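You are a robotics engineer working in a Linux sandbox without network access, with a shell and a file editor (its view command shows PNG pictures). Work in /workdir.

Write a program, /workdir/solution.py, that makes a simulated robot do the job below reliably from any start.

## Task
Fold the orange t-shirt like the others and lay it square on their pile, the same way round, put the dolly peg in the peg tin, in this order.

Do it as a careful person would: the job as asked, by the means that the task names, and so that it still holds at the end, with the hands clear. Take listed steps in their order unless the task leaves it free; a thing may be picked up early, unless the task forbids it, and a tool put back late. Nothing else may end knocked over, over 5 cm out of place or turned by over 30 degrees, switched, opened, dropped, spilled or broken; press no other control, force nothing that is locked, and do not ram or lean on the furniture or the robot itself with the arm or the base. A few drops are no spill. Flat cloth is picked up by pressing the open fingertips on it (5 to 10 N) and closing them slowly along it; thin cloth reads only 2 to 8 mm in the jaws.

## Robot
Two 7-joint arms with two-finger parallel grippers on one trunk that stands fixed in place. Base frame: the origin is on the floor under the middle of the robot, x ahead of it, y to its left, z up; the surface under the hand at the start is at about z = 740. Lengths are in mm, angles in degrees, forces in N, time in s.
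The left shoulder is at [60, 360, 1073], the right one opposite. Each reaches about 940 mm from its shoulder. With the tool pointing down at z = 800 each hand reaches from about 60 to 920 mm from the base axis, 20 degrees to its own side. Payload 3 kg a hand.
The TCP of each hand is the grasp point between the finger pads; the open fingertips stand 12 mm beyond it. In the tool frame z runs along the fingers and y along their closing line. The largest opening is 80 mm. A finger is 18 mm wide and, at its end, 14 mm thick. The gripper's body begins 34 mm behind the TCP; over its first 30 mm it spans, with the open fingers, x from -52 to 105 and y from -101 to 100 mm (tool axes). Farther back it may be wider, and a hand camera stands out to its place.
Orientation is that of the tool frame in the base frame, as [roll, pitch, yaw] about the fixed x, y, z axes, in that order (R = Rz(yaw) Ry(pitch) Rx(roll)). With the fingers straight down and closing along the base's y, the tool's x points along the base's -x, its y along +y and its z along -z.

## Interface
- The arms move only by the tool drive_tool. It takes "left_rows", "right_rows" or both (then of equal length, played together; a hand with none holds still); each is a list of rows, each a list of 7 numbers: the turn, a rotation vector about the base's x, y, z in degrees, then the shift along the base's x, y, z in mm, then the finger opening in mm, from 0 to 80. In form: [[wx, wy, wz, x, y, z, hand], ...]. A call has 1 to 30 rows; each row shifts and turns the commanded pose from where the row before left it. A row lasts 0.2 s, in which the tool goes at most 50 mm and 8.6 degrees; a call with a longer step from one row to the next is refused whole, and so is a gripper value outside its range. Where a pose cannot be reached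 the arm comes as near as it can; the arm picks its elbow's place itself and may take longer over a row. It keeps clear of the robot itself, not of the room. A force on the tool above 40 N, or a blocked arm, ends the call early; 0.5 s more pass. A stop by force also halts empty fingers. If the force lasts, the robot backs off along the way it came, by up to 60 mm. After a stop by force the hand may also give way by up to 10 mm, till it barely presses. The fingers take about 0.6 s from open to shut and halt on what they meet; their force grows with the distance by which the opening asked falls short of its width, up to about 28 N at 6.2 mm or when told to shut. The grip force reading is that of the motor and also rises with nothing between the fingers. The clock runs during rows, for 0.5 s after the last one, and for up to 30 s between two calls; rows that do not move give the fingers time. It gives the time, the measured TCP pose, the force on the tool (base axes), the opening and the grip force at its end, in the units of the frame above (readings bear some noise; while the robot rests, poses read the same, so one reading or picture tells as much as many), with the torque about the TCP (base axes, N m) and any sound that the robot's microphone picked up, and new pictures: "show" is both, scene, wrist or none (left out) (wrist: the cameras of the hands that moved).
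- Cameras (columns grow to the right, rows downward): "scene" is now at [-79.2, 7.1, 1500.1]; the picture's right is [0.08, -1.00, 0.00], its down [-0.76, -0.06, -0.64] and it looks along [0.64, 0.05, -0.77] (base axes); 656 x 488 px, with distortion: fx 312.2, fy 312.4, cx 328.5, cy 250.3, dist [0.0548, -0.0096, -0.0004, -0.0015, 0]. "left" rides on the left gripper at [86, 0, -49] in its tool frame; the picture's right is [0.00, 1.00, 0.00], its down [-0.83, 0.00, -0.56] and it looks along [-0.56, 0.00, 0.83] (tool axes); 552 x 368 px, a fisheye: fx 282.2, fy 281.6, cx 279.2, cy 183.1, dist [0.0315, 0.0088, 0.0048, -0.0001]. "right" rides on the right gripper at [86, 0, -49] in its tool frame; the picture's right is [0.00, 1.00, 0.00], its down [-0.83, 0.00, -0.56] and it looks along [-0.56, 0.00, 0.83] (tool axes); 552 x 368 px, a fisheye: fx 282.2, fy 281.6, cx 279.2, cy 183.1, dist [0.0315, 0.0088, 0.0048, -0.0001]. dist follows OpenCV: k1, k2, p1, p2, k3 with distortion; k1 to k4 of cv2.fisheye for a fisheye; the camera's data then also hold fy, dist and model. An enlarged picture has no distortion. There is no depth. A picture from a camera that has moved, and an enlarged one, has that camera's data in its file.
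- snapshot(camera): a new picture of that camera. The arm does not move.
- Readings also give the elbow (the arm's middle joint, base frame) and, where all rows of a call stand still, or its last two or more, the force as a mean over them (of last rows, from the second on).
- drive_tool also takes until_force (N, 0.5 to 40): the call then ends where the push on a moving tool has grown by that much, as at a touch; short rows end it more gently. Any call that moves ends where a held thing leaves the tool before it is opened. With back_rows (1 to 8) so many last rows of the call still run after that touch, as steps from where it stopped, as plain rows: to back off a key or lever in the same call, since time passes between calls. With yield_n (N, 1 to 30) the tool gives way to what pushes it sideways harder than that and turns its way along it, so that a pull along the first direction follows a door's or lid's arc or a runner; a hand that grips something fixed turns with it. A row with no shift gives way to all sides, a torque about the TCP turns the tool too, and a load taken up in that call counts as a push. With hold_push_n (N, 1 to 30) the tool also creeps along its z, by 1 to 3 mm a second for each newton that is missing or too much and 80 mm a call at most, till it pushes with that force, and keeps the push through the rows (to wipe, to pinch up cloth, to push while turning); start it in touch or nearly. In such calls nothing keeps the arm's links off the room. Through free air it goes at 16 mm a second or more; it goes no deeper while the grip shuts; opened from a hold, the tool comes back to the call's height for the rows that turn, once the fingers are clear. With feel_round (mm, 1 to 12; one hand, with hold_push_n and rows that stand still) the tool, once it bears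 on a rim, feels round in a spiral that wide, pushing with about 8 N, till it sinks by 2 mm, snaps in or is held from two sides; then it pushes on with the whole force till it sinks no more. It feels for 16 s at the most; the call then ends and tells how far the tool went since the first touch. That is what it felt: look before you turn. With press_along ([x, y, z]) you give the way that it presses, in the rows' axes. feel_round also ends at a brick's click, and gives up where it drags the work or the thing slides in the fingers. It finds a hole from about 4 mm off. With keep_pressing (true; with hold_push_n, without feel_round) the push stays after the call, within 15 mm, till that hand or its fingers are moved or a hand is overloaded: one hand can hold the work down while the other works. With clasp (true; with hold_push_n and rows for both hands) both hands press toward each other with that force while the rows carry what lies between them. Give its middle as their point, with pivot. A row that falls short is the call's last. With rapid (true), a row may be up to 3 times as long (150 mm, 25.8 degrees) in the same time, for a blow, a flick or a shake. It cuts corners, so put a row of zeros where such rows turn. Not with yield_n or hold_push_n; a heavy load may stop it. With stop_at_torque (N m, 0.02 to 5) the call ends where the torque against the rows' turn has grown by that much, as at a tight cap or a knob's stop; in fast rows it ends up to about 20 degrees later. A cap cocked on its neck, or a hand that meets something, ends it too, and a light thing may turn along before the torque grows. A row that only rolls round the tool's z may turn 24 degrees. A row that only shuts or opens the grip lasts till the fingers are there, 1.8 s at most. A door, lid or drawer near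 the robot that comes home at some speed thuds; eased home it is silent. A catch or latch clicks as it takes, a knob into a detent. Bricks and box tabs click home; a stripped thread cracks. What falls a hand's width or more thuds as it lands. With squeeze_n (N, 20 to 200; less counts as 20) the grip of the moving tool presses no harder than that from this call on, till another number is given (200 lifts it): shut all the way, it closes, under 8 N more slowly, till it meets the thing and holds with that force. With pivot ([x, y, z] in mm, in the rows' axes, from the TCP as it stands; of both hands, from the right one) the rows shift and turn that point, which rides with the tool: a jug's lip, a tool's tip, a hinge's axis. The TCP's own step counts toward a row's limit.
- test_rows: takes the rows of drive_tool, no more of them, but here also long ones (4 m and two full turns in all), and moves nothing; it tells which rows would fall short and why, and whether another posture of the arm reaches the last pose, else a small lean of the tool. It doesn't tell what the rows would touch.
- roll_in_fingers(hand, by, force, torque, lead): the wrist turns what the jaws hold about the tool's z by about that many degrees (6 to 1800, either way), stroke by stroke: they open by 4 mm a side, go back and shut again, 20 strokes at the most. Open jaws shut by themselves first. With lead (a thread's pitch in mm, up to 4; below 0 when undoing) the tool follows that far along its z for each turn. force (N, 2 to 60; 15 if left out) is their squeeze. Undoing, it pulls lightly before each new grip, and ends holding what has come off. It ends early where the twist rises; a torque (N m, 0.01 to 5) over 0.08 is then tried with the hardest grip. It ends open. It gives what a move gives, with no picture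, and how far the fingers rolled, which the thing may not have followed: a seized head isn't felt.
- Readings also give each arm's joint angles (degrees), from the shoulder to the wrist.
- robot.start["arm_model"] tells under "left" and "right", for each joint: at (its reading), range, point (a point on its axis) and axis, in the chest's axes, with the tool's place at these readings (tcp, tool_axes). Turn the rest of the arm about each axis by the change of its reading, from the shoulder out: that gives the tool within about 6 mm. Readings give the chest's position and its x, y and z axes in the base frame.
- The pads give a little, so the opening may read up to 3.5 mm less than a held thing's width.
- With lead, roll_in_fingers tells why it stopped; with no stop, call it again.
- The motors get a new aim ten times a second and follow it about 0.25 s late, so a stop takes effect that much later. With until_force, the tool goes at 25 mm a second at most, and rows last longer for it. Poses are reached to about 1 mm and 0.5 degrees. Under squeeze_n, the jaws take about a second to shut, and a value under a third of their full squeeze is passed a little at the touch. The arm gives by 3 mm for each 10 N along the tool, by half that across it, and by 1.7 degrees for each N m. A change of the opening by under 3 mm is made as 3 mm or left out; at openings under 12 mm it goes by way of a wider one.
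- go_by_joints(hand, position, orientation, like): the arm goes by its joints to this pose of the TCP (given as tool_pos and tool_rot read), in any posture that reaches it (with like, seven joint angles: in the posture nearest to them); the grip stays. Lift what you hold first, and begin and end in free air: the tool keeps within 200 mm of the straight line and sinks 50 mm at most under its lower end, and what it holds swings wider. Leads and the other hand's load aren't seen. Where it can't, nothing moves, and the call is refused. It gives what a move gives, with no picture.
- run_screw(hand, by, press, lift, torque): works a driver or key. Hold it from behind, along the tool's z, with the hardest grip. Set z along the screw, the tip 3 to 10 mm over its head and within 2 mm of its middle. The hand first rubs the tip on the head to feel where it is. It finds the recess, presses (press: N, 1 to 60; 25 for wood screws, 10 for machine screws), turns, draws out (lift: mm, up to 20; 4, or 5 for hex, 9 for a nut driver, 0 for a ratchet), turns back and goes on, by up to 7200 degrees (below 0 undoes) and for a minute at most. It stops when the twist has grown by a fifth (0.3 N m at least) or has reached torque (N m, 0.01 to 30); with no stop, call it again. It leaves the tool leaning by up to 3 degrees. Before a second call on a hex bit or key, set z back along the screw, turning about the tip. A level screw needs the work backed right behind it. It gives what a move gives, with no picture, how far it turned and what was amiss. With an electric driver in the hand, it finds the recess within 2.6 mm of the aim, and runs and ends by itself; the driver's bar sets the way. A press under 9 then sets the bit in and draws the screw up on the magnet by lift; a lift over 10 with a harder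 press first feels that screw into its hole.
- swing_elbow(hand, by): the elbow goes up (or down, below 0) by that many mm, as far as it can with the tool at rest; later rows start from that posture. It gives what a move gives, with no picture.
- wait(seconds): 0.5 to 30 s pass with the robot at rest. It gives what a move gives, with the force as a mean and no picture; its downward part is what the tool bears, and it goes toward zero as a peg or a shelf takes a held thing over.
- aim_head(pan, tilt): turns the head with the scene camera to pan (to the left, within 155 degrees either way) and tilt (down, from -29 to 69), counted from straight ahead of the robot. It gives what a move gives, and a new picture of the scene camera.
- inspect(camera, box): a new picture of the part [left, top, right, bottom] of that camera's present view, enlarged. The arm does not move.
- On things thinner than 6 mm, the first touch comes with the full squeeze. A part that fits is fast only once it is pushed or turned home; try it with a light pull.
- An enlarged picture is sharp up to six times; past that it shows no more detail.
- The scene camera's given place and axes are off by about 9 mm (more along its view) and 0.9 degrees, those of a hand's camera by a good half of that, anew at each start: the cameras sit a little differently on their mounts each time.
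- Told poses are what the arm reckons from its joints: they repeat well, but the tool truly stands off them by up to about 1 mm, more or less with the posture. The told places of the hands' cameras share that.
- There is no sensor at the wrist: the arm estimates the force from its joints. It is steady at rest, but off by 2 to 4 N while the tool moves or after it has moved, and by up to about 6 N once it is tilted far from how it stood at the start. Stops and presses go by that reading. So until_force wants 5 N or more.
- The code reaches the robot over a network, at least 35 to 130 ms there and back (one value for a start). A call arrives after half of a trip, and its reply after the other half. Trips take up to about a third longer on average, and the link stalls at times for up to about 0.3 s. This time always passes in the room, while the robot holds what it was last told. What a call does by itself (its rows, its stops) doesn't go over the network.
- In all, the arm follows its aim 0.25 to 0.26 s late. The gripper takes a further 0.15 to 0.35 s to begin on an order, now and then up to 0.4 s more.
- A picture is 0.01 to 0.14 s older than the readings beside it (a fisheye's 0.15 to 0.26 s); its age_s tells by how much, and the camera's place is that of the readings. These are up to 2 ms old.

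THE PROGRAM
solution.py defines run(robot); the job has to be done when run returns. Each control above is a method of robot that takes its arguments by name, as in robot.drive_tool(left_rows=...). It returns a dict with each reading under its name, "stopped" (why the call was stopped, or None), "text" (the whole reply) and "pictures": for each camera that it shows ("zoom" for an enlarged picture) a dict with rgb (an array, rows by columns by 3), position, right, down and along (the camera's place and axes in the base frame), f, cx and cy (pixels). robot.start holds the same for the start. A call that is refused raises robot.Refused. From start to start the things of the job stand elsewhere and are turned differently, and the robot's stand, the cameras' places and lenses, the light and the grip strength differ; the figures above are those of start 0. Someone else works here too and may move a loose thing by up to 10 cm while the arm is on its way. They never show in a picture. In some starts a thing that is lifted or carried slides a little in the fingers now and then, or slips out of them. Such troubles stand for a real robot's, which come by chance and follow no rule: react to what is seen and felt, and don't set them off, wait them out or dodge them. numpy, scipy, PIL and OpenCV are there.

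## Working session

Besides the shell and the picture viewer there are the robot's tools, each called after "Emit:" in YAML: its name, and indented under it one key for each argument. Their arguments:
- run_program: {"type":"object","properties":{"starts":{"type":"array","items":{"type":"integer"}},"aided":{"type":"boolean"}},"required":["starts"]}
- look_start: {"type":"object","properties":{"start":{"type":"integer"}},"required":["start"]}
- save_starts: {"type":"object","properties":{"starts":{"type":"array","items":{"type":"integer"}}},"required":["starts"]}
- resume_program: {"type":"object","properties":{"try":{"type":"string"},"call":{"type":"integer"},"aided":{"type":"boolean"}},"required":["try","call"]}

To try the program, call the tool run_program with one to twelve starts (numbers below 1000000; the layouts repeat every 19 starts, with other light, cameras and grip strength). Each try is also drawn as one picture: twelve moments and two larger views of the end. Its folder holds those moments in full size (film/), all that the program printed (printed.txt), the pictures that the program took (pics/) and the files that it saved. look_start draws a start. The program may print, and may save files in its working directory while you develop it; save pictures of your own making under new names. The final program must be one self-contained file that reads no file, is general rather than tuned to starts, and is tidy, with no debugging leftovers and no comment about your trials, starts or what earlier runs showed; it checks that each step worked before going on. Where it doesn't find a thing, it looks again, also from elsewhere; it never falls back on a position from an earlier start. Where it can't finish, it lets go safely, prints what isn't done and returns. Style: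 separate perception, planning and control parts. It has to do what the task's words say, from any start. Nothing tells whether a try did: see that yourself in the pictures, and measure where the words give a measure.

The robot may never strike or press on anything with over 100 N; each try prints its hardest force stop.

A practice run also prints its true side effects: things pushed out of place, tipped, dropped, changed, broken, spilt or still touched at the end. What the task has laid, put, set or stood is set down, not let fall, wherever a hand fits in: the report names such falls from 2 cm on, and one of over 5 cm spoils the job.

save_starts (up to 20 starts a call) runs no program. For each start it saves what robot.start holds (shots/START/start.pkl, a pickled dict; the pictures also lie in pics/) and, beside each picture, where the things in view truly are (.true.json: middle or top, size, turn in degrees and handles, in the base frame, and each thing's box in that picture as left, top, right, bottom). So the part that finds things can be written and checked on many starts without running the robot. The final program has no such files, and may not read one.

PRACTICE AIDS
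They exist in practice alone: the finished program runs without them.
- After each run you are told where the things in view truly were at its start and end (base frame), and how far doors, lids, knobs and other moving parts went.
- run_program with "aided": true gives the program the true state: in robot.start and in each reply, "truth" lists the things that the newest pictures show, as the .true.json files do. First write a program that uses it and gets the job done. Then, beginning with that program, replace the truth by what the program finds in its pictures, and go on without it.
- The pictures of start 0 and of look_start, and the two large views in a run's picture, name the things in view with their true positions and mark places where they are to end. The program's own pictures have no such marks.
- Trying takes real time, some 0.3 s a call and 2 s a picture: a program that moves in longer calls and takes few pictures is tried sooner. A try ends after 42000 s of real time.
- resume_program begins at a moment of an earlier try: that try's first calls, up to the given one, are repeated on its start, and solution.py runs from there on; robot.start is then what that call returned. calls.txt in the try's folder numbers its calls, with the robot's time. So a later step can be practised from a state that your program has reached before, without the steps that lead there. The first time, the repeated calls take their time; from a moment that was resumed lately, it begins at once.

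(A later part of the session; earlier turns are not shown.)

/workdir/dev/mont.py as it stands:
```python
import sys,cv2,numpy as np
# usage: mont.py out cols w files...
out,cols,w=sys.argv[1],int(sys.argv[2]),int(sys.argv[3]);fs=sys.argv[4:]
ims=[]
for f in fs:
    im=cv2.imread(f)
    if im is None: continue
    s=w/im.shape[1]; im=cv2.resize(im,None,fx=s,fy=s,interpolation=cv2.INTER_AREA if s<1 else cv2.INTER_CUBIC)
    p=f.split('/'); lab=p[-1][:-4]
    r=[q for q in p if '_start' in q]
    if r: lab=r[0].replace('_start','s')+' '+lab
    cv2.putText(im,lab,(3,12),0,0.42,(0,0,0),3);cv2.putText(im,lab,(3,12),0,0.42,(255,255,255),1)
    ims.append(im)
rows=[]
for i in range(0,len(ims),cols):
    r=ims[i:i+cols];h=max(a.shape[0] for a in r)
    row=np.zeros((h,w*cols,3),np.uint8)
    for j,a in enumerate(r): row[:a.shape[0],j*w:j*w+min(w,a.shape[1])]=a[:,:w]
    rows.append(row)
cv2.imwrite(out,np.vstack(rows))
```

View /workdir/pics/a.png

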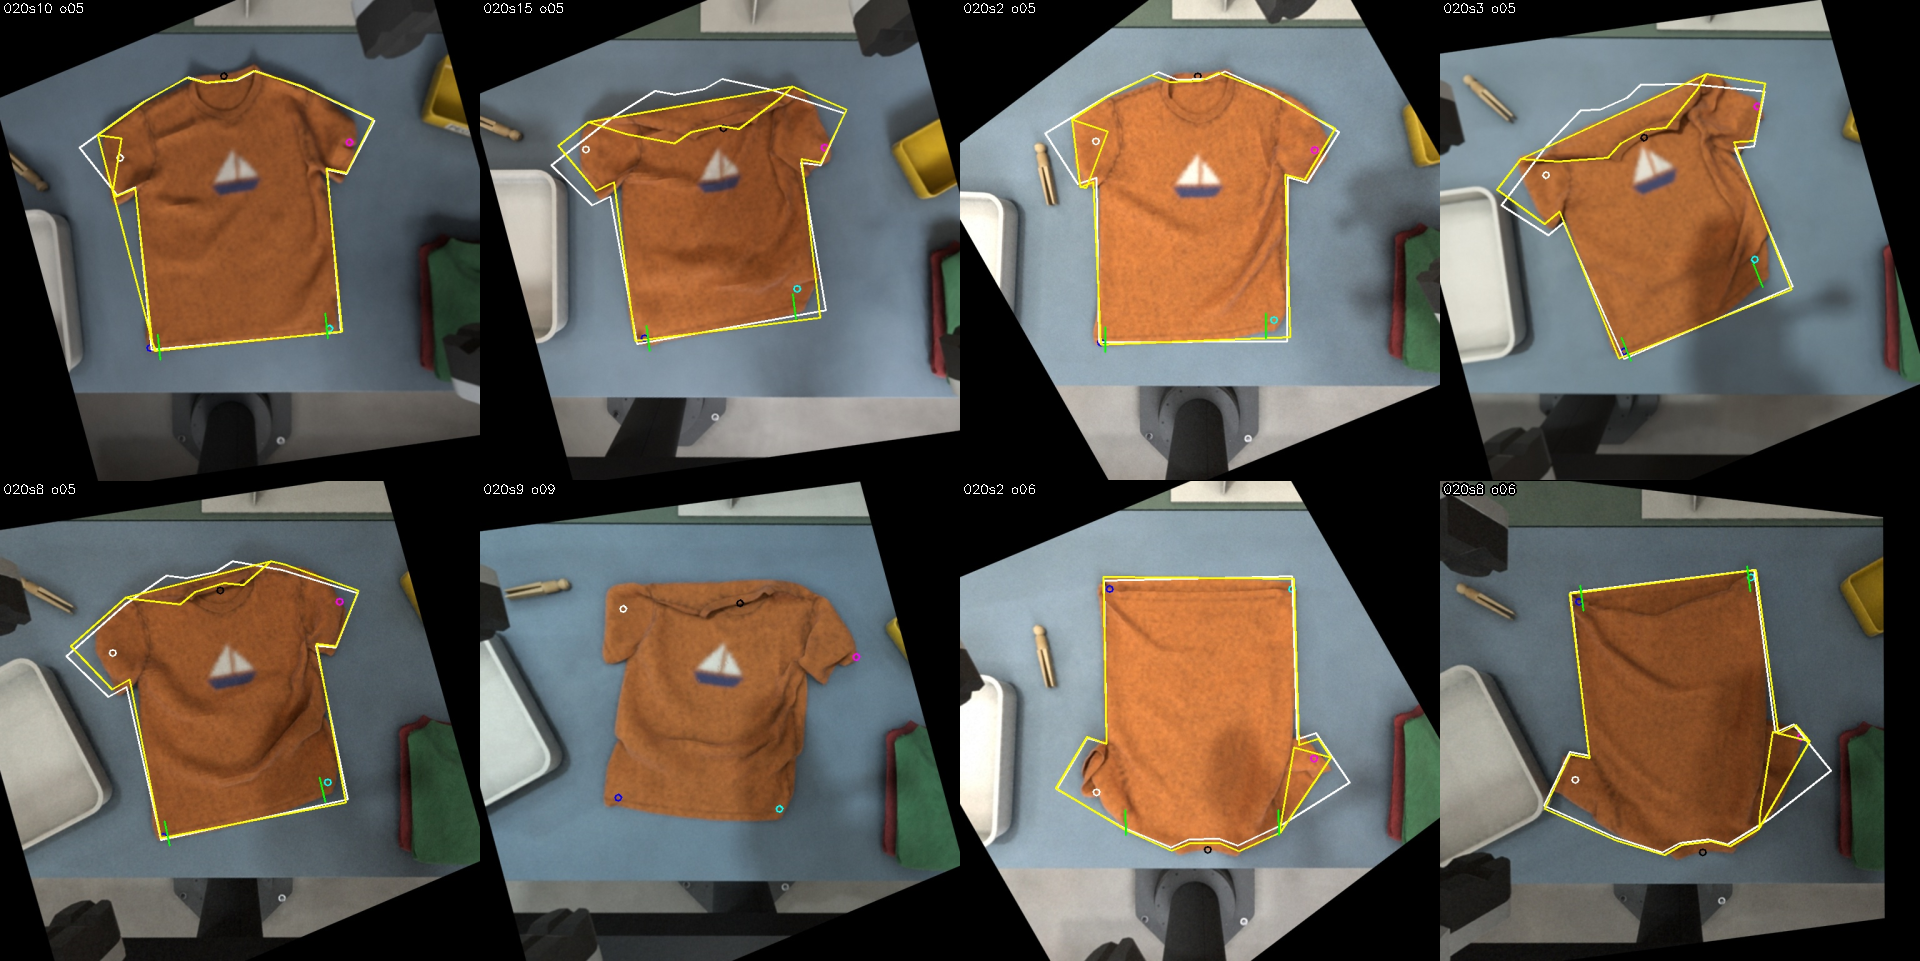

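```bash
cd /workdir && for f in e8 e9 e13; do echo "## $f"; cat dev/$f.py; done; sed -n 150,200p dev/base.py
```

```text
## e8

def run(robot):
    A = Lab(robot)
    A.take({'right': ((685, -126), (0, 1), aim(0, 10, -90), 34)}, w=50, z=762)
    A.peek((270, 170, 470, 320))
    A.path({'right': [((685, -100, 820), aim(0, 40, -90))]})
    A.peek((270, 170, 470, 320))
    A.path({'right': [((455, -160, 830), aim(0, 45, -90))]}, step=30)
    A.peek((290, 220, 490, 370))
    A.path({'right': [((450, -250, 860), aim(0, 45, -90)), ((452, -380, 860), aim(3, 45, -90))]}, step=30)
    A.peek((350, 220, 550, 370))
    A.path({'right': [((455, -450, 840), aim(5, 45, -85)), ((455, -468, 810), aim(5, 30, -85))]}, step=30)
    A.peek((400, 220, 600, 370))
    A.grip['right'] = 35.
    A.path({'right': [((455, -469, 812), None), ((455, -470, 814), None), ((455, -471, 816), None), ((455, -500, 820), None), ((455, -520, 880), None)]})
    A.look([450, -390], half=200, left=None)
## e9

def run(robot):
    A = Lab(robot)
    A.take({'right': ((675, -126), (0, 1), aim(0, 10, -90), 34)}, w=50, z=762)
    A.path({'right': [((675, -85, 810), aim(0, 35, -90)), ((675, -45, 870), aim(0, 35, -90)), ((675, 0, 920), aim(0, 15, -90)), ((660, 10, 990), aim(0))]})
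    A.peek((230, 120, 430, 270))
    A.path({'right': [((428, -290, 990), aim(5))]}, step=40)
    A.peek((400, 180, 600, 330))
    L = [(-300, 968, 5), (-345, 950, 20), (-400, 910, 35), (-440, 855, 40), (-458, 810, 28)]
    A.path({'right': [((428 - (y + 290) * .087, y, z), aim(5, l, -85)) for y, z, l in L]}, step=30)
    A.peek((400, 220, 600, 370))
    A.grip['right'] = 35.
    A.path({'right': [((443, -459, 812), None), ((443, -460, 814), None), ((443, -461, 816), None), ((446, -495, 820), None), ((448, -520, 880), None)]})
    A.look([450, -390], half=200, left=None)
## e13

def run(robot):
    A = Lab(robot)
    A.take({'right': ((450 + DX, -200), (-.087, 1), aim(5, 5, -85), DEP)}, w=50, z=762)
    def pose(s, z, lean):
        return ((451 + DX - s * .087, -490 + DEP - 10 + s, z), aim(5, lean, -85))
    A.path({'right': [pose(305, 810, LEAN * .6), pose(290, Z, LEAN), pose(215, Z, LEAN)]}, step=30)
    A.peek((310, 220, 490, 360))
    A.path({'right': [pose(130, Z, LEAN), pose(90, Z2, LEAN)]}, step=30)
    A.peek((360, 220, 540, 360))
    A.path({'right': [pose(12, Z2, LEAN), pose(0, 812, min(LEAN, 25))]}, step=30)
    A.peek((410, 220, 590, 360))
    A.grip['right'] = 35.
    l = min(LEAN, 25)
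    A.path({'right': [pose(-1, 813, l), pose(-2, 814, l), pose(-3, 816, l), pose(-20, 825, l), pose(-50, 880, l)]})
    A.look([450, -390], half=200, left=None)
        for i in range(len(next(iter(ways.values())))):
            d = {}
            n = 1
            for h in ways:
                p, R = ways[h][i]
                p = np.array(p, float)
                R = cur[h][1] if R is None else R
                d[h] = np.r_[Rot.from_matrix(R @ cur[h][1].T).as_rotvec(degrees=True), p - cur[h][0]]
                n = max(n, int(np.ceil(np.linalg.norm(d[h][3:]) / step)), int(np.ceil(np.linalg.norm(d[h][:3]) / turn)))
                cur[h] = (p, R)
            for h in ways:
                rows[h] += [[*map(float, d[h] / n), self.grip[h]]] * n
        N = len(next(iter(rows.values())))
        for i in range(0, N, 30):
            r = self.drive(**{h + '_rows': v[i:i + 30] for h, v in rows.items()}, **kw)
            if r['stopped']:
                break
        return r

    def shot(self, box=(170, 90, 500, 370)):
        self.truth(self.robot.inspect(camera='scene', box=list(box)))

    def nip(self, h, p, R, w=40, slide=(0, 0), push=6, z=757, **kw):
        self.grip[h] = float(w)
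        self.path({h: [([p[0], p[1], 830], R), ([p[0], p[1], 775], R), ([p[0], p[1], z], R)]})
        e = np.r_[p[0], p[1]] - self.pos(h)[:2]
        rows = [[0, 0, 0, float(e[0]), float(e[1]), 0, w], [0] * 6 + [w]] + [[0, 0, 0, slide[0] / 5, slide[1] / 5, 0, w * (4 - i) / 5] for i in range(5)]
        self.drive(**{h + '_rows': rows}, hold_push_n=push, **kw)
        self.grip[h] = 0.

    def carry(self, h, q, top, z=768, w=25, on=15, lean=0):
        p = self.pos(h)
        q = np.array([q[0], q[1], z], float)
        pts = [p + (q - p) * (1 - np.cos(a)) / 2 + [0, 0, top * np.sin(a)] for a in np.linspace(0, np.pi, 8)[1:]]
        R0 = self.ori(h); az = np.degrees(np.arctan2(*(q - p)[1::-1]))
        self.path({h: [(x, aim(0, lean * (i + 1) / 7, az) @ DOWN.T @ R0) for i, x in enumerate(pts)]})
        d = (q - p)[:2] / np.linalg.norm((q - p)[:2])
        self.grip[h] = float(w)
        self.drive(**{h + '_rows': [[0] * 6 + [w], [0, 0, 0, float(d[0] * on), float(d[1] * on), 5, w], [0, 0, 0, float(d[0] * on), float(d[1] * on), 20, w], [0, 0, 0, 0, 0, 45, w]]})

    def state(self):
        r = self.robot.snapshot(camera='scene')
        self.truth(r)
        t = [t for t in r['truth'] if 'orange' in t['name']][0]
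        return np.array(t['own_corners'])[:, :2], np.array(t['neck'])[:2]

    def nip2(self, spots, w=40, push=6, z=757):
        for h in spots:
            self.grip[h] = float(w)
        self.path({h: [([p[0], p[1], 830], R), ([p[0], p[1], 775], R), ([p[0], p[1], z], R)] for h, (p, R, s) in spots.items()})
        rows = {h + '_rows': [[0] * 6 + [w]] * 2 + [[0, 0, 0, s[0] / 5, s[1] / 5, 0, w * (4 - i) / 5] for i in range(5)] for h, (p, R, s) in spots.items()}
```

```bash
cd /workdir && cat dev/lay.py | head -30; python dev/lay.py 2>&1 | head -30
```

```text
import json,glob,pickle,sys
sys.argv=['x']
import os
os.chdir('/tmp'); exec(open('/workdir/dev/base.py').read()); os.chdir('/workdir')
ims=[]
for s in range(19):
    t=json.load(open(glob.glob(f'shots/{s}/pics/*scene*.true.json')[0]))['things']
    st=pickle.load(open(f'shots/{s}/start.pkl','rb'))
    pic=st['pictures']['scene']
    out=[]
    for k in ('basket','peg tin','dolly peg'):
        for x in t:
            if k in x['name']: out.append(f"{k}:{[int(v) for v in x.get('centre',x.get('top'))[:2]]},{x.get('yaw')}")
    im,X,Y=ortho(pic,(650,-100),900,z=780,res=3)
    h=cv2.cvtColor(im,cv2.COLOR_RGB2HSV)
    m=(h[...,0]>60)&(h[...,0]<90)&(h[...,1]>80)&(X<720)&(X>250)&(Y<-100)&(Y>-880)
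    m=biggest(m)
    out.append(f"pile {X[m].mean():.0f},{Y[m].mean():.0f} a={m.sum()*9}")
    print(s,*out)
    im,X,Y=ortho(pic,(650,-100),900,z=742,res=4.5)
    im=im[100:300].copy()
    for y in (360,-360):
        cv2.circle(im,(int((800-y)/4.5),int((1100-60)/4.5)),int(858/4.5),(255,255,0),1)
    cv2.putText(im,str(s),(3,15),0,.6,(255,0,0),2)
    ims.append(im[...,::-1])
ims.append(ims[0]*0)
cv2.imwrite('pics/a.png',np.vstack([np.hstack(ims[i:i+4]) for i in range(0,20,4)]))
0 basket:[461, 349],-97.0 peg tin:[719, -389],-93.0 dolly peg:[739, 318],-33.0 pile 411,-403 a=34434
1 basket:[438, 210],-81.0 peg tin:[655, -455],-111.0 dolly peg:[697, 242],25.0 pile 398,-493 a=31896
2 basket:[582, 403],-93.0 peg tin:[815, -405],-77.0 dolly peg:[740, 235],-168.0 pile 683,-691 a=5931
3 basket:[488, 73],-82.0 peg tin:[745, -639],-110.0 dolly peg:[774, 2],-132.0 pile 404,-712 a=32418
4 basket:[411, 41],-91.0 peg tin:[698, -649],-93.0 peg tin:[698, -649],-93.0 dolly peg:[650, -79],-1.0 pile 375,-722 a=21465
5 basket:[407, 195],-99.0 peg tin:[629, -454],-100.0 peg tin:[629, -454],-100.0 dolly peg:[602, 137],-119.0 pile 395,-569 a=29061
6 basket:[553, 399],-85.0 peg tin:[856, -358],-79.0 dolly peg:[760, 419],105.0 pile 517,-384 a=27027
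7 basket:[531, 204],-82.0 peg tin:[763, -512],-63.0 dolly peg:[803, 255],-41.0 pile 468,-535 a=33084
8 basket:[488, 330],-63.0 peg tin:[770, -360],-61.0 dolly peg:[754, 283],-119.0 pile 433,-360 a=28035
9 basket:[494, 472],-61.0 peg tin:[659, -276],-54.0 peg tin:[659, -276],-54.0 dolly peg:[718, 358],101.0 pile 387,-299 a=36468
10 basket:[555, 341],-84.0 peg tin:[864, -400],-108.0 dolly peg:[760, 307],47.0 pile 490,-409 a=12456
11 basket:[540, 461],-104.0 peg tin:[744, -221],-90.0 peg tin:[744, -221],-90.0 dolly peg:[762, 455],-142.0 pile 440,-299 a=35658
12 basket:[460, 433],-72.0 peg tin:[672, -351],-73.0 dolly peg:[714, 369],-75.0 pile 420,-368 a=32463
13 basket:[408, 301],-85.0 peg tin:[681, -466],-74.0 dolly peg:[608, 197],19.0 pile 384,-447 a=29268
14 basket:[500, 403],-86.0 peg tin:[705, -448],-105.0 dolly peg:[734, 360],-137.0 pile 436,-402 a=34047
15 basket:[529, 164],-89.0 peg tin:[693, -548],-60.0 dolly peg:[736, 169],68.0 pile 436,-630 a=32238
16 basket:[434, 104],-118.0 peg tin:[653, -534],-114.0 dolly peg:[722, 54],-114.0 pile 368,-670 a=33336
17 basket:[403, 433],-94.0 peg tin:[669, -223],-60.0 peg tin:[669, -223],-60.0 dolly peg:[681, 451],-121.0 pile 376,-286 a=34002
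18 basket:[511, 325],-87.0 peg tin:[784, -487],-111.0 dolly peg:[700, 282],-138.0 pile 475,-446 a=28737
```

```bash
cd /workdir && for f in e5 e7 e12; do echo "## $f"; cat dev/$f.py; done; sed -n 200,240p dev/base.py; python - <<'EOF'
import pickle
t=pickle.load(open('runs/020_start0/o05.pkl','rb'))['truth']
for x in t:
    if 'shirt' in x['name'] or 'peg' in x['name']: print(x)
EOF
```

```text
## e5

def run(robot):
    A = Lab(robot)
    RL, RR = aim(-90), aim(90)
    A.nip2({'left': ((374, 90), RL, (16, 0)), 'right': ((374, -160), RR, (16, 0))})
    L = [(450, 950, 0), (700, 1190, 10), (840, 1200, 25), (790, 1135, 20), (700, 1040, 10), (460, 830, 0), (385, 772, 0)]
    A.path({'left': [([x, 88, z], aim(-90, l, 160)) for x, z, l in L], 'right': [([x, -158, z], aim(90, l, 200)) for x, z, l in L]})
    A.grip = {'left': 30., 'right': 30.}
    A.path({'left': [([380, 88, 772], None), ([360, 88, 775], None), ([340, 88, 850], None)], 'right': [([380, -158, 772], None), ([360, -158, 775], None), ([340, -158, 850], None)]})
    A.look([550, -40])
## e7

def run(robot):
    A = Lab(robot)
    A.take({'right': ((713, 110), (.5, -.85), aim(30, 15, 210), 22)})
    A.carry('right', (745, 22), 25, lean=20)
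    A.look([550, -40], left=None)
    T = aim(0, 5, 180) @ DOWN.T
    RL, RR = T @ aim(-90, 10, 90), T @ aim(90, 10, -90)
    A.move({'left': ((350, 100, 870), RL, 40), 'right': ((350, -170, 870), RR, 40)})
    A.take({'left': ((352, 47), (1, 0), RL, 28), 'right': ((346, -110), (1, 0), RR, 28)})
    L = [(400, 810), (470, 880), (570, 920), (670, 880), (740, 815), (757, 778)]
    A.path({'left': [([x, 48, z], None) for x, z in L], 'right': [([x, -108, z], None) for x, z in L]})
    A.peek(0)
    A.grip = {'left': 25., 'right': 25.}
    L = [(758, 778), (759, 778), (760, 778), (778, 780), (790, 800), (790, 850)]
    A.path({'left': [([x, 48, z], None) for x, z in L], 'right': [([x, -108, z], None) for x, z in L]})
    A.look([550, -40])
## e12

def run(robot):
    A = Lab(robot)
    A.grip['right'] = 80.
    A.path({'right': [((678, -28, 830), aim(90)), ((678, -28, 775), None), ((678, -28, 760), None)]})
    A.drive(right_rows=[[0] * 6 + [80]] * 3, hold_push_n=5)
    A.path({'right': [((560, -60, A.pos('right')[2]), aim(-50))]}, hold_push_n=5)
    A.path({'right': [((560, -60, 830), None)]})
    A.look([560, -60], half=200, left=None)
    A.path({'right': [((560, -60, 830), aim(-50)), ((560, -60, 775), None), ((560, -60, 760), None)]})
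    A.drive(right_rows=[[0] * 6 + [80]] * 3, hold_push_n=5)
    A.path({'right': [((430, -100, A.pos('right')[2]), aim(95))]}, hold_push_n=5)
    A.path({'right': [((430, -100, 830), None)]})
    A.look([430, -100], half=200, left=None)
        rows = {h + '_rows': [[0] * 6 + [w]] * 2 + [[0, 0, 0, s[0] / 5, s[1] / 5, 0, w * (4 - i) / 5] for i in range(5)] for h, (p, R, s) in spots.items()}
        self.drive(**rows, hold_push_n=push)
        for h in spots:
            self.grip[h] = 0.

    def peek(self, c=(230, 180, 520, 380)):
        """scene view, rectified"""
        r = self.robot.inspect(camera='scene', box=list(c))
        self.truth(r)
        self.n += 1
        cv2.imwrite('o%d.png' % self.n, r['pictures']['zoom']['rgb'][..., ::-1])
        t = [t for t in r['truth'] if 'orange' in t['name']]
        return (np.array(t[0]['own_corners'])[:, :2], np.array(t[0]['neck'])[:2]) if t else None

    def take(self, spots, w=40, push=7, z=758):
        """spots: hand -> (edge point, inward dir, R, depth)"""
        todo = dict(spots)
        for k in range(3):
            s = {h: (np.array(p) + np.array(d) * (dep + 8 * k - w / 2), R, np.array(d) * (w / 2 - 4)) for h, (p, d, R, dep) in todo.items()}
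            self.nip2(s, w=w, push=push, z=z)
            todo = {h: v for h, v in todo.items() if self.last[h + '_opening'] < 1.8}
            if not todo:
                return
            self.move({h: (None, None, w) for h in todo})
{'name': 'orange t-shirt', 'centre': [606.0, -18.0, 746.0], 'corners': [[378.0, 141.0, 748.0], [389.0, -145.0, 752.0], [750.0, -189.0, 748.0], [733.0, 175.0, 747.0]], 'top_z': 775.0, 'own_corners': [[382.0, 134.0, 742.0], [404.0, -136.0, 742.0], [703.0, -177.0, 749.0], [700.0, 156.0, 741.0]], 'lies_open': 0.9, 'neck': [805.0, -28.0, 751.0]}
{'name': 'dolly peg', 'centre': [739.0, 318.0, 748.0], 'size': [100.0, 16.0, 16.0], 'yaw': -33.0, 'tilt': 0, 'foot_top_z': [740.0, 756.0]}
{'name': 'peg tin', 'top': [719.0, -389.0, 744.0], 'size': [124.0, 94.0], 'yaw': -93.0}
```

```bash
cd /workdir && ls runs/018_start0 runs/011_start0 runs/016_start0; python dev/mont.py pics/a.png 4 480 $(ls runs/018_start0/o*.png | tail -1) $(ls runs/016_start0/o*.png | tail -1) runs/011_start0/o1.png runs/011_start0/o3.png
```

```text
runs/011_start0:
calls.txt
film
film.png
log.txt
o1.png
o2.png
o3.png
pics
printed.txt
solution.py

runs/016_start0:
calls.txt
film
film.png
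log.txt
o1.png
o2.png
pics
printed.txt
solution.py

runs/018_start0:
calls.txt
film
film.png
log.txt
o1.png
o2.png
o3.png
o4.png
pics
printed.txt
solution.py
```

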